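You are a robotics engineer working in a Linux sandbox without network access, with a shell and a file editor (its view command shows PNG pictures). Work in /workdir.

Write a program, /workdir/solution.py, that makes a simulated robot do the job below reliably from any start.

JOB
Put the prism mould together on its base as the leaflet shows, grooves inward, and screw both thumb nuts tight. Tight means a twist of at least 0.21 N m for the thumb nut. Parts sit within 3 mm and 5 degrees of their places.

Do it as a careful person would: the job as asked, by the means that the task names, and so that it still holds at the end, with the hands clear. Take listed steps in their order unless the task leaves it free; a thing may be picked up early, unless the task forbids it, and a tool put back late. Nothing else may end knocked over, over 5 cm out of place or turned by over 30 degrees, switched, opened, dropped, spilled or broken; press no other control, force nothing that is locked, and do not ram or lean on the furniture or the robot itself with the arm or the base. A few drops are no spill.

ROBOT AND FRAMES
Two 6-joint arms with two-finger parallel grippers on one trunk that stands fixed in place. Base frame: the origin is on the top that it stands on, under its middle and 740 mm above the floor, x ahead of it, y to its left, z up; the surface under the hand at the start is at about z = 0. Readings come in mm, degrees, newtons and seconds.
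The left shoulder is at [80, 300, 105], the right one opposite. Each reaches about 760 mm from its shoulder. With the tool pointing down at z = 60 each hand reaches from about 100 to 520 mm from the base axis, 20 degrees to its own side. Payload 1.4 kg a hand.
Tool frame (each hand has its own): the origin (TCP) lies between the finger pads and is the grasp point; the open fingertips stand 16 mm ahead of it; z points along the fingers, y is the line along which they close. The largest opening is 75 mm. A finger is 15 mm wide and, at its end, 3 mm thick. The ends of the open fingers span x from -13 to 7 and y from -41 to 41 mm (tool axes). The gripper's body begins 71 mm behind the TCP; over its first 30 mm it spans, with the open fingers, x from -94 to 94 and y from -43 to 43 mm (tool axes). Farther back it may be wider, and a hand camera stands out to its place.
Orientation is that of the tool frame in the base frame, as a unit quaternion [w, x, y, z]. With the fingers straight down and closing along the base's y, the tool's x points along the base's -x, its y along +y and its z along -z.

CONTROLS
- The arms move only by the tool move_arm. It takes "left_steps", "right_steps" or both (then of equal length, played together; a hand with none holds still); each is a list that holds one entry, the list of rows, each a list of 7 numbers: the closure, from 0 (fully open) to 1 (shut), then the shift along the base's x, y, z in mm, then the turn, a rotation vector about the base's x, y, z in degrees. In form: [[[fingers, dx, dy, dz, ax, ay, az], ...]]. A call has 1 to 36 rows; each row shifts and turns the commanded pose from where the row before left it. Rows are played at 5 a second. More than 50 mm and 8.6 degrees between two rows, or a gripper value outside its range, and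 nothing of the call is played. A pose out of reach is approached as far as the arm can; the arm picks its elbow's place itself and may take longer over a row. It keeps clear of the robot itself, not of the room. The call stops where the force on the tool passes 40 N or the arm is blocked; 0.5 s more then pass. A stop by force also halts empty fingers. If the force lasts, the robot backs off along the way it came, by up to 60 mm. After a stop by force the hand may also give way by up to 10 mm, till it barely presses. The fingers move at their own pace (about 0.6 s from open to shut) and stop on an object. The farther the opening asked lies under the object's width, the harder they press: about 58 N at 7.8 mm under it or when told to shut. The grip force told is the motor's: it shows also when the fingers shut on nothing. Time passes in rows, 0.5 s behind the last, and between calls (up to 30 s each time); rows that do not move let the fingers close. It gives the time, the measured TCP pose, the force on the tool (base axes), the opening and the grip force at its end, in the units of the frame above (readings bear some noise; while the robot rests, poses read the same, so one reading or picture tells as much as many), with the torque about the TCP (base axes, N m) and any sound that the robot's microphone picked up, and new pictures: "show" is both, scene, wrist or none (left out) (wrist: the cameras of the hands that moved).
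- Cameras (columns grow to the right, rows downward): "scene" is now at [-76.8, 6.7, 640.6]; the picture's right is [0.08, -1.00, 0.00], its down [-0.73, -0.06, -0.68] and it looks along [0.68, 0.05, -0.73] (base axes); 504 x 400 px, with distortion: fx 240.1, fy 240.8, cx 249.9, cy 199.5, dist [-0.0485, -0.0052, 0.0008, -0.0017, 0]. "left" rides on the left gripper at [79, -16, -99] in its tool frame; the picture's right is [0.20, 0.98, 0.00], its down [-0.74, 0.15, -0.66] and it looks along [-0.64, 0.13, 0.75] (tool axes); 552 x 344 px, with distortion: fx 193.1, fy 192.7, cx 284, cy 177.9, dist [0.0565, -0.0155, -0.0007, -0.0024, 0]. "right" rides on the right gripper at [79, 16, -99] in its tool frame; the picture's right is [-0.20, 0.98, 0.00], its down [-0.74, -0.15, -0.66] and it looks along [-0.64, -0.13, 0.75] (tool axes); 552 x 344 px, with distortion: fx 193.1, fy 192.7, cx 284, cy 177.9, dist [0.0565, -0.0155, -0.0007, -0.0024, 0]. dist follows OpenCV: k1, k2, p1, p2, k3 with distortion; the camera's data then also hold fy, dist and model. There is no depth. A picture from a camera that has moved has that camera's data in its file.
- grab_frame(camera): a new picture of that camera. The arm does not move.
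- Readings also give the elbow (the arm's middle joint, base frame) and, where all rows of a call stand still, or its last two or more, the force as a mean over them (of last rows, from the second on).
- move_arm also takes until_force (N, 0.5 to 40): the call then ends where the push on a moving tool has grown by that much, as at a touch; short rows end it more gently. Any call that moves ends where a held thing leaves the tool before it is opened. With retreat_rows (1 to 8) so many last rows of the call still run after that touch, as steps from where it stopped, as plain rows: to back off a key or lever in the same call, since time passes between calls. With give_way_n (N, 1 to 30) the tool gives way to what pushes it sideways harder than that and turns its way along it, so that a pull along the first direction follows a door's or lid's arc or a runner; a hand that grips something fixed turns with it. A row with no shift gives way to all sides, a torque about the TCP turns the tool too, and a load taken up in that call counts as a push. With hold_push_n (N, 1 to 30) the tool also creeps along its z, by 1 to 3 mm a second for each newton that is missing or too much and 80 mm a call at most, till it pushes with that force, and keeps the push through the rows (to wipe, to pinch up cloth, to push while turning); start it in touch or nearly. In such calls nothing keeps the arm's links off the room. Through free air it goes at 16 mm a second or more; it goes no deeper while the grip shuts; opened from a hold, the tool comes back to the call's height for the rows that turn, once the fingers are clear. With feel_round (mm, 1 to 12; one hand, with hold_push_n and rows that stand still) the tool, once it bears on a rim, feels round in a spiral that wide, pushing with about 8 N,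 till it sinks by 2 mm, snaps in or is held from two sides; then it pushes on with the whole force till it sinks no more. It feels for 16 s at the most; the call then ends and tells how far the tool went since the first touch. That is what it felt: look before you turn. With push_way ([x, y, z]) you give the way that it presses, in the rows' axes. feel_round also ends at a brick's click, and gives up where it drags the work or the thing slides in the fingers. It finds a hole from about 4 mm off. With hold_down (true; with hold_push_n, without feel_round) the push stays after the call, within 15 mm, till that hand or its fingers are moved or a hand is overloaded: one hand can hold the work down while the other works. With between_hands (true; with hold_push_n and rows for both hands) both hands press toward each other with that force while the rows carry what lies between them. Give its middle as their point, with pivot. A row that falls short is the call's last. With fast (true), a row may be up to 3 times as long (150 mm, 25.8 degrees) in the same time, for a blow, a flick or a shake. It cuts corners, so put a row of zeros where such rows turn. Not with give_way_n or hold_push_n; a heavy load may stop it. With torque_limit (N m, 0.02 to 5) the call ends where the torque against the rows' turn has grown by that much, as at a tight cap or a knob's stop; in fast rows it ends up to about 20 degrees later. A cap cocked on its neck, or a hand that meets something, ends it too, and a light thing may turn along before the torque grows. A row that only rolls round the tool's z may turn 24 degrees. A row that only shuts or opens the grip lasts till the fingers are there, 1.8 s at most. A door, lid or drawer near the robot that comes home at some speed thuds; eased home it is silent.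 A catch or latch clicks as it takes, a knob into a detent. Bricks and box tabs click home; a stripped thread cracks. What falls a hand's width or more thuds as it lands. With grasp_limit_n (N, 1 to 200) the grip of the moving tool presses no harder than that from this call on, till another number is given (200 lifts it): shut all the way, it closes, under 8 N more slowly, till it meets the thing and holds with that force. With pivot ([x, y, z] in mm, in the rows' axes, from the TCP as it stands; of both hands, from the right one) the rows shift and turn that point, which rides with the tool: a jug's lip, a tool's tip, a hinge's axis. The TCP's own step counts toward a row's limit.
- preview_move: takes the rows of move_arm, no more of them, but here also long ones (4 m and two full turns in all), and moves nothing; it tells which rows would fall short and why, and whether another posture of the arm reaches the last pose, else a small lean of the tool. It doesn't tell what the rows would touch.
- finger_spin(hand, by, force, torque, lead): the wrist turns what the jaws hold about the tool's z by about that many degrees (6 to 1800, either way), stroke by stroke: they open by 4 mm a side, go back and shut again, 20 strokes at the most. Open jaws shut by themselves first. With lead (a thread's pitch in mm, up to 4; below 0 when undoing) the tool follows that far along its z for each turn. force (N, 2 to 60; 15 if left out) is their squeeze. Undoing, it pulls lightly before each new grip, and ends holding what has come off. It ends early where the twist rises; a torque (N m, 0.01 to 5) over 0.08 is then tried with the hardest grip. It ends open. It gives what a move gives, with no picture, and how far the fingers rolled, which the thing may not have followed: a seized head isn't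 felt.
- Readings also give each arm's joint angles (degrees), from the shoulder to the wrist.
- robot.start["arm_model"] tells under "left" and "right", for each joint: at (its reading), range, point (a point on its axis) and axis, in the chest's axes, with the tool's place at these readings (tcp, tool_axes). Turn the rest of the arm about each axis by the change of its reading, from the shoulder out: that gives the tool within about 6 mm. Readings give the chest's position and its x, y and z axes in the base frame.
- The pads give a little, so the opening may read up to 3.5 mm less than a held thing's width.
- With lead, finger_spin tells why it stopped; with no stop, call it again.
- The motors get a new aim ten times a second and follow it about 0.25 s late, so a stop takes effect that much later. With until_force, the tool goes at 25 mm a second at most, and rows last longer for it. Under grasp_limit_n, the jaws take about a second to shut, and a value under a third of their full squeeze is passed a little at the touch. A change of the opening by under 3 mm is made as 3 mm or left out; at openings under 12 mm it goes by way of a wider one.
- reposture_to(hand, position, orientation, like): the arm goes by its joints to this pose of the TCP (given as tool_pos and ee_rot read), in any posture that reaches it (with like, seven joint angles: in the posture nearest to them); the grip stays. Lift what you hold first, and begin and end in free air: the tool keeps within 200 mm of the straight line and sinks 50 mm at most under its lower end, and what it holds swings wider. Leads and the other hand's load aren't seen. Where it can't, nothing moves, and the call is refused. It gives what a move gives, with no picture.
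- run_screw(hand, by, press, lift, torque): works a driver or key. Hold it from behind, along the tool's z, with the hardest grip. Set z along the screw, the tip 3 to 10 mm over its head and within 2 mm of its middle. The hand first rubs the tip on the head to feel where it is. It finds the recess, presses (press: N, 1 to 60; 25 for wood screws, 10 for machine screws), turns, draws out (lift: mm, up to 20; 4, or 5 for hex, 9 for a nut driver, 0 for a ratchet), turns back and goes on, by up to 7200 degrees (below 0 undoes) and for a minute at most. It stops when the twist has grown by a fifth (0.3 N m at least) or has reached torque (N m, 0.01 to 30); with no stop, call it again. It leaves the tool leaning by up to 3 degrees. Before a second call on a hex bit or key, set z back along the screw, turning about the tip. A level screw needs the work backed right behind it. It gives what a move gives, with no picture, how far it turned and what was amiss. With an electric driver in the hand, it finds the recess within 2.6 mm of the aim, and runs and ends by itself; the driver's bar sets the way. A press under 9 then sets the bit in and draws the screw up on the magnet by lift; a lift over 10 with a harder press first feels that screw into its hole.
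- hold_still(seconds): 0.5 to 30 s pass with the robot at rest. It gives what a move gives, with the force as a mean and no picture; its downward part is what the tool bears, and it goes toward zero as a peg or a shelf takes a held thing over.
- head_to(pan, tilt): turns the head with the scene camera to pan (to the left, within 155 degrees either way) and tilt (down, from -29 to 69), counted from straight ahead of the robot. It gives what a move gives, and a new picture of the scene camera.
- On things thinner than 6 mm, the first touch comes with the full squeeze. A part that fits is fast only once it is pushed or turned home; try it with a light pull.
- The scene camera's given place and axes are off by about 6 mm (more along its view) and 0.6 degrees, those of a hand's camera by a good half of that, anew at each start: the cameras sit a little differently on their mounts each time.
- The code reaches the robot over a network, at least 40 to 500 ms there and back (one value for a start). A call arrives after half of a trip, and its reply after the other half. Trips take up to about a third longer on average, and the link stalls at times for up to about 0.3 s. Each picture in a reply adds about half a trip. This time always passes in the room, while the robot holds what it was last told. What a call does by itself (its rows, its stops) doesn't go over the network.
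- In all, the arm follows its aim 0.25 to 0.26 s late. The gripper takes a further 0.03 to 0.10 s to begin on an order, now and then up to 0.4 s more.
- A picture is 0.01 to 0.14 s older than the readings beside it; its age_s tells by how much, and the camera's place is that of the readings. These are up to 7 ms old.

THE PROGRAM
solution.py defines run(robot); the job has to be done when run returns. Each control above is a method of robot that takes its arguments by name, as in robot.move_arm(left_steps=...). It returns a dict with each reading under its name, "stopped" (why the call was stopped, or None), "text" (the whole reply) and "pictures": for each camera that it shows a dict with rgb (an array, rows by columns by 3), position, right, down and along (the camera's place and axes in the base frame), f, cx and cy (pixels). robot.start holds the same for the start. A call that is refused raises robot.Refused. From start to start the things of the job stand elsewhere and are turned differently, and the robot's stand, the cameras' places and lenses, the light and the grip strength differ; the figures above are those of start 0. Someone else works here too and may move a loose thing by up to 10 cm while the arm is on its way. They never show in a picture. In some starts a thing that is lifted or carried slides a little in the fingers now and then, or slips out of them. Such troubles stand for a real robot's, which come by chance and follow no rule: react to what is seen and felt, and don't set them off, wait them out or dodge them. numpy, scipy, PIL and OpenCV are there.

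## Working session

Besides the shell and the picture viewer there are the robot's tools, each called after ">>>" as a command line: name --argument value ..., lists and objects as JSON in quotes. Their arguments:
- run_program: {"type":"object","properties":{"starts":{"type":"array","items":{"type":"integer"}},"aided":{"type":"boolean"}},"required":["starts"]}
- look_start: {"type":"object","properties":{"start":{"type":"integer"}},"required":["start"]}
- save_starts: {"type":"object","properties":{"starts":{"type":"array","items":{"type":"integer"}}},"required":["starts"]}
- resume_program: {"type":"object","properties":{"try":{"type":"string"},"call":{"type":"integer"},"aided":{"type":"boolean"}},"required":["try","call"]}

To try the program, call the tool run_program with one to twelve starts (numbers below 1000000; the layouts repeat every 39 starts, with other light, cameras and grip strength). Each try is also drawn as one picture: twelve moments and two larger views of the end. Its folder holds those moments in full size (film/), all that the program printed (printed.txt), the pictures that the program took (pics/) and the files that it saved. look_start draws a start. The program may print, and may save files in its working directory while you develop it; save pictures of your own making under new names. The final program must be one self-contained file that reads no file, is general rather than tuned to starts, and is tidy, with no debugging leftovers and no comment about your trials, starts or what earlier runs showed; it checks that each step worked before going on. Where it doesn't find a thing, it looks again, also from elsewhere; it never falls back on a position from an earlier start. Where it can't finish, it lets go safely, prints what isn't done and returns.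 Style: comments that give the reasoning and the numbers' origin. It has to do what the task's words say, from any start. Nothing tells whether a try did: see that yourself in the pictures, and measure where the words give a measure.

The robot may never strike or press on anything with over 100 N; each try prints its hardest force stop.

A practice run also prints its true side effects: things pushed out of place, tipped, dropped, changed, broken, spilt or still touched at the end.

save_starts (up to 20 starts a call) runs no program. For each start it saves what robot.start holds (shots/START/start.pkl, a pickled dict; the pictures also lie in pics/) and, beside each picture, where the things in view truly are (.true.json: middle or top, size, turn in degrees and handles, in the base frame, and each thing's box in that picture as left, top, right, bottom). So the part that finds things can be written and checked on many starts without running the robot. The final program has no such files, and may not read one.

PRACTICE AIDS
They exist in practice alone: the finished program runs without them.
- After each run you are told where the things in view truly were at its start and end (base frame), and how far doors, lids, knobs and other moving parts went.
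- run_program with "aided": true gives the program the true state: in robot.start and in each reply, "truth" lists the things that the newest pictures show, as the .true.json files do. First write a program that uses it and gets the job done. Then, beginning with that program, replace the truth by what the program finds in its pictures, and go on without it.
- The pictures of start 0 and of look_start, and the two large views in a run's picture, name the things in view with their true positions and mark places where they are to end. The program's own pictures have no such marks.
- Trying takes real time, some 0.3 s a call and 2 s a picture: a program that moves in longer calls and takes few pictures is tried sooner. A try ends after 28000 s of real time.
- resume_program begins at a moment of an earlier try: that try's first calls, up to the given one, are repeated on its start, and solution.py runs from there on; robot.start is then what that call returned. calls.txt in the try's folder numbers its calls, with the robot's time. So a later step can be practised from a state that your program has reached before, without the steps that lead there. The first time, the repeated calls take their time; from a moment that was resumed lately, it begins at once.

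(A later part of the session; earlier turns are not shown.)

>>> run_program --starts '[48,49,50,51,52,53,54,55,56,57]' --aided true

```text
start 48: the program ran to its end; ended at 1385 s after 647 calls; force stops 2, the hardest at 58 N; side effects: none; picture: runs/024_start48/film.png
truly, at the start (base frame, mm): prism mould base middle [268.0, 83.0, 51.0], turned -95.0 degrees; mould wall middle [240.0, 376.0, 24.0], turned -90.0 degrees; mould wall middle [290.0, 384.0, 24.0], turned -90.0 degrees; mould wall middle [340.0, 376.0, 24.0], turned -90.0 degrees; mould wall middle [390.0, 384.0, 24.0], turned -90.0 degrees; grooved end plate middle [190.0, 380.0, 24.0], turned 0.0 degrees; grooved end plate middle [188.0, -230.0, 24.0], turned 0.0 degrees; filling hopper middle [348.0, -230.0, 18.0], turned -90.0 degrees; spacer collar middle [227.0, -112.0, 16.0], turned 35.0 degrees; spacer collar middle [233.0, -195.0, 16.0], turned -90.0 degrees; thumb nut middle [233.0, -265.0, 12.0], turned -90.0 degrees; thumb nut middle [233.0, -330.0, 12.0], turned -90.0 degrees; hopper tray middle [295.0, -230.0, 6.0], turned -90.0 degrees; wall tray middle [295.0, 380.0, 6.0], turned -90.0 degrees; prism mould leaflet middle [555.0, 90.0, 133.0], turned -90.0 degrees; platform scale tare button middle [790.0, -343.0, -5.0], slid to -0.0 (shut 0.0, open 2.0)
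truly, at the end (base frame, mm): prism mould base middle [268.0, 83.0, 51.0], turned -95.0 degrees; mould wall middle [240.0, 376.0, 24.0], turned -90.0 degrees; mould wall middle [290.0, 384.0, 24.0], turned -90.0 degrees; mould wall middle [340.0, 376.0, 24.0], turned -90.0 degrees; mould wall middle [390.0, 384.0, 24.0], turned -90.0 degrees; grooved end plate middle [286.0, 148.0, 21.0], turned 171.0 degrees; grooved end plate middle [182.0, -232.0, 24.0], turned 2.0 degrees; filling hopper middle [348.0, -230.0, 18.0], turned -90.0 degrees; spacer collar middle [227.0, -112.0, 16.0], turned 35.0 degrees; spacer collar middle [256.0, -129.0, 16.0], turned -92.0 degrees; thumb nut middle [233.0, -265.0, 12.0], turned -90.0 degrees; thumb nut middle [233.0, -330.0, 12.0], turned -90.0 degrees; wall tray middle [295.0, 380.0, 6.0], turned -90.0 degrees; hopper tray middle [295.0, -230.0, 6.0], turned -90.0 degrees; chest of test sheets this monday drawer middle [325.0, -716.0, 24.0], slid to 0.0 (shut 0.0, open 260.0); delivery note middle [390.0, -715.0, 122.0], its own corners [[277.0, -654.0, 122.0], [295.0, -801.0, 122.0], [503.0, -776.0, 122.0], [485.0, -629.0, 122.0]], 100% lying open
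truly, parts that move: platform scale tare button slides from 0 (shut) to 2 (open) mm: -0 at the start, -0 to -0 on the way, -0 at the end; chest of test sheets this monday drawer slides from 0 (shut) to 260 (open) mm: 0 at the start, 0 to 0 on the way, 0 at the end; chest of test sheets this tuesday drawer slides from 0 (shut) to 260 (open) mm: 0 at the start, 0 to 0 on the way, 0 at the end
c23 Trouble: stopped in row 26 (left hand): the held thing left the tool; the commanded pose is now the measured one
c86 Trouble: stopped in row 4 (left hand): the force on the tool passed its limit at 51 N (the readings are from after the stop); the commanded pose is no
c155 Trouble: stopped in row 5 (left hand): the force on the tool passed its limit at 58 N (the readings are from after the stop); the commanded pose is no
c310 Trouble: the plate does not go in
c474 Trouble: the plate does not go in
c637 Trouble: the plate does not go in
c637 Not done: put the plate at 1 in its place; put the plate at -1 in its place; put the wall at 75.0 in its place; put the wall at 25.0 in its place; put

start 49: the program ran to its end; ended at 1969 s after 874 calls; force stops 0; side effects: none; picture: runs/024_start49/film.png
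truly, at the start (base frame, mm): prism mould base middle [277.0, 86.0, 51.0], turned -97.0 degrees; mould wall middle [240.0, 376.0, 24.0], turned -90.0 degrees; mould wall middle [290.0, 384.0, 24.0], turned -90.0 degrees; mould wall middle [340.0, 376.0, 24.0], turned -90.0 degrees; mould wall middle [390.0, 384.0, 24.0], turned -90.0 degrees; grooved end plate middle [190.0, 380.0, 24.0], turned 0.0 degrees; grooved end plate middle [188.0, -230.0, 24.0], turned 0.0 degrees; filling hopper middle [348.0, -230.0, 18.0], turned -90.0 degrees; spacer collar middle [234.0, -116.0, 16.0], turned 134.0 degrees; spacer collar middle [233.0, -195.0, 16.0], turned -90.0 degrees; thumb nut middle [233.0, -265.0, 12.0], turned -90.0 degrees; thumb nut middle [233.0, -330.0, 12.0], turned -90.0 degrees; hopper tray middle [295.0, -230.0, 6.0], turned -90.0 degrees; wall tray middle [295.0, 380.0, 6.0], turned -90.0 degrees; prism mould leaflet middle [555.0, 90.0, 133.0], turned -90.0 degrees; platform scale tare button middle [790.0, -343.0, -5.0], slid to -0.0 (shut 0.0, open 2.0)
truly, at the end (base frame, mm): prism mould base middle [277.0, 86.0, 51.0], turned -97.0 degrees; mould wall middle [301.0, 83.0, 30.0], turned 83.0 degrees; mould wall middle [251.0, 89.0, 30.0], turned 83.0 degrees; mould wall middle [351.0, 77.0, 30.0], turned 83.0 degrees; mould wall middle [201.0, 96.0, 30.0], turned 83.0 degrees; grooved end plate middle [287.0, 171.0, 30.0], turned 83.0 degrees; grooved end plate middle [265.0, 0.0, 30.0], turned -97.0 degrees; filling hopper middle [277.0, 86.0, 64.0], turned -97.0 degrees; spacer collar middle [261.0, -32.0, 70.0], turned -110.0 degrees; spacer collar middle [291.0, 203.0, 70.0], turned -50.0 degrees; thumb nut middle [262.0, -31.0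, 90.0], turned 41.0 degrees; thumb nut middle [291.0, 203.0, 90.0], turned -9.0 degrees; wall tray middle [295.0, 380.0, 6.0], turned -90.0 degrees; hopper tray middle [295.0, -230.0, 6.0], turned -90.0 degrees; chest of test sheets this monday drawer middle [325.0, -716.0, 24.0], slid to 0.0 (shut 0.0, open 260.0); chest of test sheets this tuesday drawer middle [325.0, -716.0, -101.0], slid to 0.0 (shut 0.0, open 260.0)
truly, parts that move: platform scale tare button slides from 0 (shut) to 2 (open) mm: -0 at the start, -0 to -0 on the way, -0 at the end; chest of test sheets this monday drawer slides from 0 (shut) to 260 (open) mm: 0 at the start, 0 to 0 on the way, 0 at the end; chest of test sheets this tuesday drawer slides from 0 (shut) to 260 (open) mm: 0 at the start, 0 to 0 on the way, 0 at the end
c16 Trouble: a pose was out of reach
c194 Trouble: the wall does not go down to its seat
c504 Trouble: stopped in row 5 (right hand): the arm was blocked (hand on something outside); the commanded pose is now the measured one
c536 Trouble: stopped in row 5 (right hand): the arm was blocked (hand on something outside); the commanded pose is now the measured one

start 50: the program ran to its end; ended at 690 s after 297 calls; force stops 0; side effects: none; picture: runs/024_start50/film.png
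truly, at the start (base frame, mm): prism mould base middle [309.0, 38.0, 51.0], turned -87.0 degrees; mould wall middle [290.0, 326.0, 24.0], turned -90.0 degrees; mould wall middle [340.0, 334.0, 24.0], turned -90.0 degrees; mould wall middle [390.0, 326.0, 24.0], turned -90.0 degrees; mould wall middle [440.0, 334.0, 24.0], turned -90.0 degrees; grooved end plate middle [240.0, 330.0, 24.0], turned 0.0 degrees; grooved end plate middle [238.0, -280.0, 24.0], turned 0.0 degrees; filling hopper middle [398.0, -280.0, 18.0], turned -90.0 degrees; spacer collar middle [283.0, -180.0, 16.0], turned -90.0 degrees; spacer collar middle [283.0, -245.0, 16.0], turned -90.0 degrees; thumb nut middle [283.0, -315.0, 12.0], turned -90.0 degrees; thumb nut middle [283.0, -380.0, 12.0], turned -90.0 degrees; wall tray middle [345.0, 330.0, 6.0], turned -90.0 degrees; hopper tray middle [345.0, -280.0, 6.0], turned -90.0 degrees; prism mould leaflet middle [605.0, 40.0, 133.0], turned -90.0 degrees
truly, at the end (base frame, mm): prism mould base middle [309.0, 38.0, 51.0], turned -87.0 degrees; mould wall middle [334.0, 39.0, 30.0], turned 93.0 degrees; mould wall middle [337.0, 333.0, 24.0], turned -88.0 degrees; mould wall middle [384.0, 42.0, 30.0], turned 93.0 degrees; mould wall middle [440.0, 334.0, 24.0], turned -90.0 degrees; grooved end plate middle [304.0, 124.0, 30.0], turned 93.0 degrees; grooved end plate middle [314.0, -48.0, 30.0], turned -87.0 degrees; filling hopper middle [398.0, -280.0, 18.0], turned -90.0 degrees; spacer collar middle [283.0, -180.0, 16.0], turned -90.0 degrees; spacer collar middle [283.0, -245.0, 16.0], turned -90.0 degrees; thumb nut middle [283.0, -315.0, 12.0], turned -90.0 degrees; thumb nut middle [283.0, -380.0, 12.0], turned -90.0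 degrees; wall tray middle [345.0, 330.0, 6.0], turned -90.0 degrees; hopper tray middle [345.0, -280.0, 6.0], turned -90.0 degrees; chest of test sheets this monday drawer middle [375.0, -766.0, 24.0], slid to 0.0 (shut 0.0, open 260.0); delivery note middle [440.0, -765.0, 122.0], its own corners [[327.0, -704.0, 122.0], [345.0, -851.0, 122.0], [553.0, -826.0, 122.0], [535.0, -679.0, 122.0]], 100% lying open
truly, parts that move: chest of test sheets this monday drawer slides from 0 (shut) to 260 (open) mm: 0 at the start, 0 to 0 on the way, 0 at the end
c158 Trouble: the wall is not where it was expected
c184 Trouble: the wall is not where it was expected
c210 Trouble: the wall is not where it was expected
c235 Trouble: the wall is not where it was expected
c263 Trouble: the wall is not where it was expected
c288 Trouble: the wall is not where it was expected
c288 Not done: put the wall at -25.0 in its place; put the wall at -75.0 in its place; put the hopper at 0 in its place; put the collar at -1 in its place;

start 51: the program ran to its end; ended at 2043 s after 784 calls; force stops 0; side effects: none; picture: runs/024_start51/film.png
truly, at the start (base frame, mm): prism mould base middle [279.0, 81.0, 51.0], turned -89.0 degrees; mould wall middle [240.0, 376.0, 24.0], turned -90.0 degrees; mould wall middle [290.0, 384.0, 24.0], turned -90.0 degrees; mould wall middle [340.0, 376.0, 24.0], turned -90.0 degrees; mould wall middle [405.0, 405.0, 24.0], turned -95.0 degrees; grooved end plate middle [190.0, 380.0, 24.0], turned 0.0 degrees; grooved end plate middle [188.0, -230.0, 24.0], turned 0.0 degrees; filling hopper middle [348.0, -230.0, 18.0], turned -90.0 degrees; spacer collar middle [233.0, -130.0, 16.0], turned -90.0 degrees; spacer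 collar middle [233.0, -195.0, 16.0], turned -90.0 degrees; thumb nut middle [233.0, -265.0, 12.0], turned -90.0 degrees; thumb nut middle [233.0, -330.0, 12.0], turned -90.0 degrees; hopper tray middle [295.0, -230.0, 6.0], turned -90.0 degrees; wall tray middle [295.0, 380.0, 6.0], turned -90.0 degrees; prism mould leaflet middle [555.0, 90.0, 133.0], turned -90.0 degrees; platform scale tare button middle [790.0, -343.0, -5.0], slid to -0.0 (shut 0.0, open 2.0)
truly, at the end (base frame, mm): prism mould base middle [279.0, 81.0, 51.0], turned -89.0 degrees; mould wall middle [304.0, 82.0, 30.0], turned 91.0 degrees; mould wall middle [254.0, 81.0, 30.0], turned 91.0 degrees; mould wall middle [354.0, 82.0, 30.0], turned 91.0 degrees; mould wall middle [204.0, 80.0, 30.0], turned 91.0 degrees; grooved end plate middle [277.0, 167.0, 30.0], turned 91.0 degrees; grooved end plate middle [281.0, -5.0, 30.0], turned -89.0 degrees; filling hopper middle [279.0, 81.0, 64.0], turned -89.0 degrees; spacer collar middle [281.0, -37.0, 70.0], turned -60.0 degrees; spacer collar middle [276.0, 199.0, 70.0], turned -41.0 degrees; thumb nut middle [282.0, -37.0, 90.0], turned -81.0 degrees; thumb nut middle [276.0, 199.0, 90.0], turned 4.0 degrees; wall tray middle [295.0, 380.0, 6.0], turned -90.0 degrees; hopper tray middle [295.0, -230.0, 6.0], turned -90.0 degrees; chest of test sheets this monday drawer middle [325.0, -716.0, 24.0], slid to 0.0 (shut 0.0, open 260.0); delivery note middle [390.0, -715.0, 122.0], its own corners [[277.0, -654.0, 122.0], [295.0, -801.0, 122.0], [503.0, -776.0, 122.0], [485.0, -629.0, 122.0]], 100% lying open
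truly, parts that move: platform scale tare button slides from 0 (shut) to 2 (open) mm: -0 at the start, -0 to -0 on the way, -0 at the end; chest of test sheets this monday drawer slides from 0 (shut) to 260 (open) mm: 0 at the start, 0 to 0 on the way, 0 at the end; chest of test sheets this tuesday drawer slides from 0 (shut) to 260 (open) mm: 0 at the start, 0 to 0 on the way, 0 at the end
c253 Trouble: the hopper does not go down to its seat
c360 Trouble: the nut is not where it was expected

start 52: the program ran to its end; ended at 1883 s after 785 calls; force stops 0; side effects: none; picture: runs/024_start52/film.png
truly, at the start (base frame, mm): prism mould base middle [312.0, 48.0, 51.0], turned -88.0 degrees; mould wall middle [290.0, 326.0, 24.0], turned -90.0 degrees; mould wall middle [340.0, 334.0, 24.0], turned -90.0 degrees; mould wall middle [390.0, 326.0, 24.0], turned -90.0 degrees; mould wall middle [435.0, 314.0, 24.0], turned -94.0 degrees; grooved end plate middle [240.0, 330.0, 24.0], turned 0.0 degrees; grooved end plate middle [238.0, -280.0, 24.0], turned 0.0 degrees; filling hopper middle [398.0, -280.0, 18.0], turned -90.0 degrees; spacer collar middle [283.0, -180.0, 16.0], turned -90.0 degrees; spacer collar middle [283.0, -245.0, 16.0], turned -90.0 degrees; thumb nut middle [283.0, -315.0, 12.0], turned -90.0 degrees; thumb nut middle [283.0, -380.0, 12.0], turned -90.0 degrees; hopper tray middle [345.0, -280.0, 6.0], turned -90.0 degrees; wall tray middle [345.0, 330.0, 6.0], turned -90.0 degrees; prism mould leaflet middle [605.0, 27.0, 133.0], turned -89.0 degrees
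truly, at the end (base frame, mm): prism mould base middle [312.0, 48.0, 51.0], turned -88.0 degrees; mould wall middle [337.0, 49.0, 30.0], turned 92.0 degrees; mould wall middle [287.0, 47.0, 30.0], turned 92.0 degrees; mould wall middle [237.0, 46.0, 30.0], turned 92.0 degrees; mould wall middle [387.0, 50.0, 30.0], turned 92.0 degrees; grooved end plate middle [308.0, 134.0, 30.0], turned 92.0 degrees; grooved end plate middle [315.0, -38.0, 30.0], turned -88.0 degrees; filling hopper middle [312.0, 48.0, 64.0], turned -88.0 degrees; spacer collar middle [315.0, -70.0, 70.0], turned -70.0 degrees; spacer collar middle [307.0, 166.0, 70.0], turned 15.0 degrees; thumb nut middle [316.0, -70.0, 90.0], turned -132.0 degrees; thumb nut middle [307.0, 166.0, 90.0], turned -2.0 degrees; wall tray middle [345.0, 330.0, 6.0], turned -90.0 degrees; hopper tray middle [345.0, -280.0, 6.0], turned -90.0 degrees; delivery note middle [440.0, -765.0, 122.0], its own corners [[327.0, -704.0, 122.0], [345.0, -851.0, 122.0], [553.0, -826.0, 122.0], [535.0, -679.0, 122.0]], 100% lying open; chest of test sheets this tuesday drawer middle [375.0, -766.0, -101.0], slid to 0.0 (shut 0.0, open 260.0)
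truly, parts that move: chest of test sheets this monday drawer slides from 0 (shut) to 260 (open) mm: 0 at the start, 0 to 0 on the way, 0 at the end; chest of test sheets this tuesday drawer slides from 0 (shut) to 260 (open) mm: 0 at the start, 0 to 0 on the way, 0 at the end
c369 Trouble: stopped in row 5 (right hand): the held thing left the tool; the commanded pose is now the measured one
c381 Trouble: the nut is not where it was expected

start 53: the program ran to its end; ended at 1753 s after 790 calls; force stops 0; side effects: none; picture: runs/024_start53/film.png
truly, at the start (base frame, mm): prism mould base middle [323.0, 77.0, 51.0], turned -93.0 degrees; mould wall middle [290.0, 376.0, 24.0], turned -90.0 degrees; mould wall middle [340.0, 384.0, 24.0], turned -90.0 degrees; mould wall middle [390.0, 376.0, 24.0], turned -90.0 degrees; mould wall middle [440.0, 384.0, 24.0], turned -90.0 degrees; grooved end plate middle [240.0, 380.0, 24.0], turned 0.0 degrees; grooved end plate middle [238.0, -230.0, 24.0], turned 0.0 degrees; filling hopper middle [398.0, -230.0, 18.0], turned -90.0 degrees; spacer collar middle [283.0, -130.0, 16.0], turned -90.0 degrees; spacer collar middle [283.0, -195.0, 16.0], turned -90.0 degrees; thumb nut middle [283.0, -265.0, 12.0], turned -90.0 degrees; thumb nut middle [283.0, -330.0, 12.0], turned -90.0 degrees; hopper tray middle [345.0, -230.0, 6.0], turned -90.0 degrees; wall tray middle [345.0, 380.0, 6.0], turned -90.0 degrees; prism mould leaflet middle [605.0, 90.0, 133.0], turned -90.0 degrees; delivery note middle [440.0, -715.0, 122.0], its own corners [[327.0, -654.0, 122.0], [345.0, -801.0, 122.0], [553.0, -776.0, 122.0], [535.0, -629.0, 122.0]], 100% lying open
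truly, at the end (base frame, mm): prism mould base middle [323.0, 77.0, 51.0], turned -93.0 degrees; mould wall middle [347.0, 76.0, 30.0], turned 87.0 degrees; mould wall middle [297.0, 79.0, 30.0], turned 87.0 degrees; mould wall middle [397.0, 73.0, 30.0], turned 87.0 degrees; mould wall middle [248.0, 82.0, 30.0], turned 87.0 degrees; grooved end plate middle [327.0, 163.0, 30.0], turned 87.0 degrees; grooved end plate middle [317.0, -9.0, 30.0], turned -93.0 degrees; filling hopper middle [323.0, 77.0, 64.0], turned -93.0 degrees; spacer collar middle [315.0, -41.0, 70.0], turned -9.0 degrees; spacer collar middle [328.0, 195.0, 70.0], turned 2.0 degrees; thumb nut middle [316.0, -41.0, 90.0], turned 11.0 degrees; thumb nut middle [329.0, 195.0, 90.0], turned -9.0 degrees; wall tray middle [345.0, 380.0, 6.0], turned -90.0 degrees; hopper tray middle [345.0, -230.0, 6.0], turned -90.0 degrees; chest of test sheets this monday drawer middle [375.0, -716.0, 24.0], slid to 0.0 (shut 0.0, open 260.0); delivery note middle [440.0, -715.0, 122.0], its own corners [[327.0, -654.0, 122.0], [345.0, -801.0, 122.0], [553.0, -776.0, 122.0], [535.0, -629.0, 122.0]], 100% lying open
truly, parts that move: chest of test sheets this monday drawer slides from 0 (shut) to 260 (open) mm: 0 at the start, 0 to 0 on the way, 0 at the end; chest of test sheets this tuesday drawer slides from 0 (shut) to 260 (open) mm: 0 at the start, 0 to 0 on the way, 0 at the end

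start 54: the program ran to its end; ended at 2056 s after 924 calls; force stops 0; side effects: none; picture: runs/024_start54/film.png
truly, at the start (base frame, mm): prism mould base middle [347.0, 81.0, 51.0], turned -85.0 degrees; mould wall middle [290.0, 376.0, 24.0], turned -90.0 degrees; mould wall middle [340.0, 384.0, 24.0], turned -90.0 degrees; mould wall middle [390.0, 376.0, 24.0], turned -90.0 degrees; mould wall middle [440.0, 384.0, 24.0], turned -90.0 degrees; grooved end plate middle [240.0, 380.0, 24.0], turned 0.0 degrees; grooved end plate middle [238.0, -230.0, 24.0], turned 0.0 degrees; filling hopper middle [398.0, -230.0, 18.0], turned -90.0 degrees; spacer collar middle [283.0, -130.0, 16.0], turned -90.0 degrees; spacer collar middle [283.0, -195.0, 16.0], turned -90.0 degrees; thumb nut middle [283.0, -265.0, 12.0], turned -90.0 degrees; thumb nut middle [283.0, -330.0, 12.0], turned -90.0 degrees; hopper tray middle [345.0, -230.0, 6.0], turned -90.0 degrees; wall tray middle [345.0, 380.0, 6.0], turned -90.0 degrees; prism mould leaflet middle [605.0, 90.0, 133.0], turned -90.0 degrees; delivery note middle [440.0, -715.0, 122.0], its own corners [[327.0, -654.0, 122.0], [345.0, -801.0, 122.0], [553.0, -776.0, 122.0], [535.0, -629.0, 122.0]], 100% lying open
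truly, at the end (base frame, mm): prism mould base middle [347.0, 81.0, 51.0], turned -85.0 degrees; mould wall middle [322.0, 79.0, 30.0], turned 95.0 degrees; mould wall middle [371.0, 83.0, 30.0], turned 95.0 degrees; mould wall middle [421.0, 87.0, 30.0], turned 95.0 degrees; mould wall middle [272.0, 75.0, 30.0], turned 95.0 degrees; grooved end plate middle [339.0, 167.0, 30.0], turned 95.0 degrees; grooved end plate middle [354.0, -5.0, 30.0], turned -85.0 degrees; filling hopper middle [347.0, 81.0, 64.0], turned -85.0 degrees; spacer collar middle [357.0, -36.0, 70.0], turned -74.0 degrees; spacer collar middle [336.0, 199.0, 70.0], turned -49.0 degrees; thumb nut middle [357.0, -37.0, 90.0], turned -170.0 degrees; thumb nut middle [336.0, 198.0, 90.0], turned -48.0 degrees; wall tray middle [345.0, 380.0, 6.0], turned -90.0 degrees; hopper tray middle [345.0, -230.0, 6.0], turned -90.0 degrees; chest of test sheets this monday drawer middle [375.0, -716.0, 24.0], slid to 0.0 (shut 0.0, open 260.0); delivery note middle [440.0, -715.0, 122.0], its own corners [[327.0, -654.0, 122.0], [345.0, -801.0, 122.0], [553.0, -776.0, 122.0], [535.0, -629.0, 122.0]], 100% lying open
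truly, parts that move: chest of test sheets this monday drawer slides from 0 (shut) to 260 (open) mm: 0 at the start, 0 to 0 on the way, 0 at the end; chest of test sheets this tuesday drawer slides from 0 (shut) to 260 (open) mm: 0 at the start, 0 to 0 on the way, 0 at the end
c368 Trouble: stopped in row 8 (right hand): the held thing left the tool; the commanded pose is now the measured one
c819 Trouble: a pose was out of reach
c866 Trouble: a pose was out of reach

start 55: the program ran to its end; ended at 1813 s after 860 calls; force stops 0; side effects: none; picture: runs/024_start55/film.png
truly, at the start (base frame, mm): prism mould base middle [311.0, 37.0, 51.0], turned -96.0 degrees; mould wall middle [290.0, 326.0, 24.0], turned -90.0 degrees; mould wall middle [340.0, 334.0, 24.0], turned -90.0 degrees; mould wall middle [390.0, 326.0, 24.0], turned -90.0 degrees; mould wall middle [440.0, 334.0, 24.0], turned -90.0 degrees; grooved end plate middle [240.0, 330.0, 24.0], turned 0.0 degrees; grooved end plate middle [238.0, -280.0, 24.0], turned 0.0 degrees; filling hopper middle [398.0, -280.0, 18.0], turned -90.0 degrees; spacer collar middle [283.0, -180.0, 16.0], turned -90.0 degrees; spacer collar middle [283.0, -245.0, 16.0], turned -90.0 degrees; thumb nut middle [283.0, -315.0, 12.0], turned -90.0 degrees; thumb nut middle [283.0, -380.0, 12.0], turned -90.0 degrees; wall tray middle [345.0, 330.0, 6.0], turned -90.0 degrees; hopper tray middle [345.0, -280.0, 6.0], turned -90.0 degrees; prism mould leaflet middle [605.0, 40.0, 133.0], turned -90.0 degrees
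truly, at the end (base frame, mm): prism mould base middle [311.0, 37.0, 51.0], turned -96.0 degrees; mould wall middle [336.0, 35.0, 30.0], turned 84.0 degrees; mould wall middle [286.0, 39.0, 30.0], turned 84.0 degrees; mould wall middle [386.0, 29.0, 30.0], turned 84.0 degrees; mould wall middle [237.0, 46.0, 30.0], turned 84.0 degrees; grooved end plate middle [320.0, 123.0, 30.0], turned 84.0 degrees; grooved end plate middle [302.0, -49.0, 30.0], turned -96.0 degrees; filling hopper middle [311.0, 36.0, 64.0], turned -96.0 degrees; spacer collar middle [298.0, -80.0, 70.0], turned 172.0 degrees; spacer collar middle [323.0, 154.0, 70.0], turned -2.0 degrees; thumb nut middle [299.0, -80.0, 90.0], turned -163.0 degrees; thumb nut middle [323.0, 154.0, 90.0], turned -84.0 degrees; wall tray middle [345.0, 330.0, 6.0], turned -90.0 degrees; hopper tray middle [345.0, -280.0, 6.0], turned -90.0 degrees; chest of test sheets this monday drawer middle [375.0, -766.0, 24.0], slid to 0.0 (shut 0.0, open 260.0); delivery note middle [440.0, -765.0, 122.0], its own corners [[327.0, -704.0, 122.0], [345.0, -851.0, 122.0], [553.0, -826.0, 122.0], [535.0, -679.0, 122.0]], 100% lying open
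truly, parts that move: chest of test sheets this monday drawer slides from 0 (shut) to 260 (open) mm: 0 at the start, 0 to 0 on the way, 0 at the end; chest of test sheets this tuesday drawer slides from 0 (shut) to 260 (open) mm: 0 at the start, 0 to 0 on the way, 0 at the end
c365 Trouble: stopped in row 6 (left hand): the held thing left the tool; the commanded pose is now the measured one

start 56: the program ran to its end; ended at 1639 s after 729 calls; force stops 0; side effects: none; picture: runs/024_start56/film.png
truly, at the start (base frame, mm): prism mould base middle [315.0, 79.0, 51.0], turned -89.0 degrees; mould wall middle [240.0, 376.0, 24.0], turned -90.0 degrees; mould wall middle [290.0, 384.0, 24.0], turned -90.0 degrees; mould wall middle [340.0, 376.0, 24.0], turned -90.0 degrees; mould wall middle [390.0, 384.0, 24.0], turned -90.0 degrees; grooved end plate middle [190.0, 380.0, 24.0], turned 0.0 degrees; grooved end plate middle [188.0, -230.0, 24.0], turned 0.0 degrees; filling hopper middle [348.0, -230.0, 18.0], turned -90.0 degrees; spacer collar middle [233.0, -130.0, 16.0], turned -90.0 degrees; spacer collar middle [233.0, -195.0, 16.0], turned -90.0 degrees; thumb nut middle [233.0, -265.0, 12.0], turned -90.0 degrees; thumb nut middle [233.0, -330.0, 12.0], turned -90.0 degrees; hopper tray middle [295.0, -230.0, 6.0], turned -90.0 degrees; wall tray middle [295.0, 380.0, 6.0], turned -90.0 degrees; prism mould leaflet middle [550.0, 91.0, 133.0], turned -91.0 degrees; platform scale tare button middle [790.0, -343.0, -5.0], slid to -0.0 (shut 0.0, open 2.0)
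truly, at the end (base frame, mm): prism mould base middle [315.0, 79.0, 51.0], turned -89.0 degrees; mould wall middle [290.0, 79.0, 30.0], turned 91.0 degrees; mould wall middle [240.0, 78.0, 30.0], turned 91.0 degrees; mould wall middle [391.0, 80.0, 30.0], turned 91.0 degrees; mould wall middle [340.0, 80.0, 30.0], turned 91.0 degrees; grooved end plate middle [314.0, 165.0, 30.0], turned 91.0 degrees; grooved end plate middle [316.0, -7.0, 30.0], turned -89.0 degrees; filling hopper middle [315.0, 80.0, 64.0], turned -90.0 degrees; spacer collar middle [316.0, -40.0, 70.0], turned -81.0 degrees; spacer collar middle [313.0, 197.0, 70.0], turned -43.0 degrees; thumb nut middle [316.0, -39.0, 90.0], turned -169.0 degrees; thumb nut middle [313.0, 197.0, 90.0], turned -69.0 degrees; wall tray middle [295.0, 380.0, 6.0], turned -90.0 degrees; hopper tray middle [295.0, -230.0, 6.0], turned -90.0 degrees; chest of test sheets this monday drawer middle [325.0, -716.0, 24.0], slid to 0.0 (shut 0.0, open 260.0); delivery note middle [390.0, -715.0, 122.0], its own corners [[277.0, -654.0, 122.0], [295.0, -801.0, 122.0], [503.0, -776.0, 122.0], [485.0, -629.0, 122.0]], 100% lying open
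truly, parts that move: platform scale tare button slides from 0 (shut) to 2 (open) mm: -0 at the start, -0 to -0 on the way, -0 at the end; chest of test sheets this monday drawer slides from 0 (shut) to 260 (open) mm: 0 at the start, 0 to 0 on the way, 0 at the end; chest of test sheets this tuesday drawer slides from 0 (shut) to 260 (open) mm: 0 at the start, 0 to 0 on the way, 0 at the end
c327 Trouble: a pose was out of reach
c466 Trouble: the nut is not where it was expected

start 57: the program ran to its end; ended at 1216 s after 546 calls; force stops 0; side effects: none; picture: runs/024_start57/film.png
truly, at the start (base frame, mm): prism mould base middle [359.0, 44.0, 51.0], turned -94.0 degrees; mould wall middle [290.0, 326.0, 24.0], turned -90.0 degrees; mould wall middle [340.0, 334.0, 24.0], turned -90.0 degrees; mould wall middle [390.0, 326.0, 24.0], turned -90.0 degrees; mould wall middle [440.0, 334.0, 24.0], turned -90.0 degrees; grooved end plate middle [240.0, 330.0, 24.0], turned 0.0 degrees; grooved end plate middle [238.0, -280.0, 24.0], turned 0.0 degrees; filling hopper middle [398.0, -280.0, 18.0], turned -90.0 degrees; spacer collar middle [283.0, -180.0, 16.0], turned -90.0 degrees; spacer collar middle [283.0, -245.0, 16.0], turned -90.0 degrees; thumb nut middle [283.0, -315.0, 12.0], turned -90.0 degrees; thumb nut middle [283.0, -380.0, 12.0], turned -90.0 degrees; wall tray middle [345.0, 330.0, 6.0], turned -90.0 degrees; hopper tray middle [345.0, -280.0, 6.0], turned -90.0 degrees; prism mould leaflet middle [605.0, 40.0, 133.0], turned -90.0 degrees
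truly, at the end (base frame, mm): prism mould base middle [359.0, 44.0, 51.0], turned -94.0 degrees; mould wall middle [334.0, 46.0, 30.0], turned 86.0 degrees; mould wall middle [383.0, 42.0, 30.0], turned 86.0 degrees; mould wall middle [433.0, 39.0, 30.0], turned 86.0 degrees; mould wall middle [283.0, 50.0, 30.0], turned 86.0 degrees; grooved end plate middle [364.0, 130.0, 30.0], turned 86.0 degrees; grooved end plate middle [353.0, -42.0, 30.0], turned -94.0 degrees; filling hopper middle [359.0, 44.0, 64.0], turned -94.0 degrees; spacer collar middle [351.0, -74.0, 70.0], turned 20.0 degrees; spacer collar middle [366.0, 161.0, 70.0], turned 105.0 degrees; thumb nut middle [305.0, -304.0, 17.0], turned -38.0 degrees; thumb nut middle [283.0, -380.0, 12.0], turned -90.0 degrees; wall tray middle [345.0, 330.0, 6.0], turned -90.0 degrees; hopper tray middle [345.0, -280.0, 6.0], turned -90.0 degrees; chest of test sheets this monday drawer middle [375.0, -766.0, 24.0], slid to 0.0 (shut 0.0, open 260.0); delivery note middle [440.0, -765.0, 122.0], its own corners [[327.0, -704.0, 122.0], [345.0, -851.0, 122.0], [553.0, -826.0, 122.0], [535.0, -679.0, 122.0]], 100% lying open
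truly, parts that move: chest of test sheets this monday drawer slides from 0 (shut) to 260 (open) mm: 0 at the start, 0 to 0 on the way, 0 at the end; platform scale tare button slides from 0 (shut) to 2 (open) mm: -0 at the start, -0 to -0 on the way, -0 at the end
c77 Trouble: stopped in row 6 (right hand): the held thing left the tool; the commanded pose is now the measured one
c343 Trouble: the hopper does not go down to its seat
c494 Trouble: stopped in row 9 (right hand): the held thing left the tool; the commanded pose is now the measured one
c504 Trouble: the nut is not where it was expected
c514 Trouble: the nut is not where it was expected
c524 Trouble: the nut is not where it was expected
c534 Trouble: the nut is not where it was expected
c544 Trouble: the nut is not where it was expected
c544 Not done: put the nut at -1 in its place; screw the nut at -1 down; put the nut at 1 in its place; screw the nut at 1 down; tighten both nuts
```

```bash
cd /workdir; ls; wc -l src/*.py; cat sm.sh; cat build.sh; cat ed.py
```

```text
__pycache__
build.sh
collect.py
dev.py
dev_stub.py
devrun.py
ds.py
dv.py
ed.py
ef.py
ev.py
exp.py
kin.py
main.py
mock.py
mock2.py
mods.py
off.py
old
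ov.py
pics
probe.py
rl.py
runs
sh.py
shots
sm.sh
solution.py
src
start0
t1.py
t10.py
t11.py
t12.py
t2.py
t20.py
t21.py
t22.py
t23.py
t24.py
t25.py
t26.py
t27.py
t28.py
t29.py
t3.py
t30.py
t31.py
t32.py
t33.py
t34.py
t4.py
t5.py
t6.py
t7.py
t8.py
t9.py
tidy.py
tl.py
topple.py
v
z.py
   79 src/a_geometry.py
  210 src/b_shapes.py
  348 src/c_vision.py
   94 src/ca_search.py
  310 src/d_arm.py
  630 src/f_job.py
 1671 total
for d in runs/$1_start*; do f=$d/dev.txt; echo "== $d entered: $(awk '/^STEP/{if(n)printf "%s%d ",k,n; n=0; k=substr($2,3,1)} /entered/{n++} END{printf "%s%d",k,n}' $f) | $(tail -1 $f | cut -c1-40)"; grep -B1 TIGHT $f | grep -v '^--' | awk '/twist/{t=$2} /TIGHT/{printf "%s %d:%s  ",$2,$3,t} END{print ""}'; grep -n "Trouble\|Not done\|Traceback\|jolt" $f | cut -c1-110; done
cd /workdir/src && cat $(LC_ALL=C ls *.py) > /workdir/main.py
def sub(f,a,b):
    p='/workdir/src/'+f; t=open(p).read(); assert t.count(a)==1,(f,a,t.count(a)); open(p,'w').write(t.replace(a,b))
```

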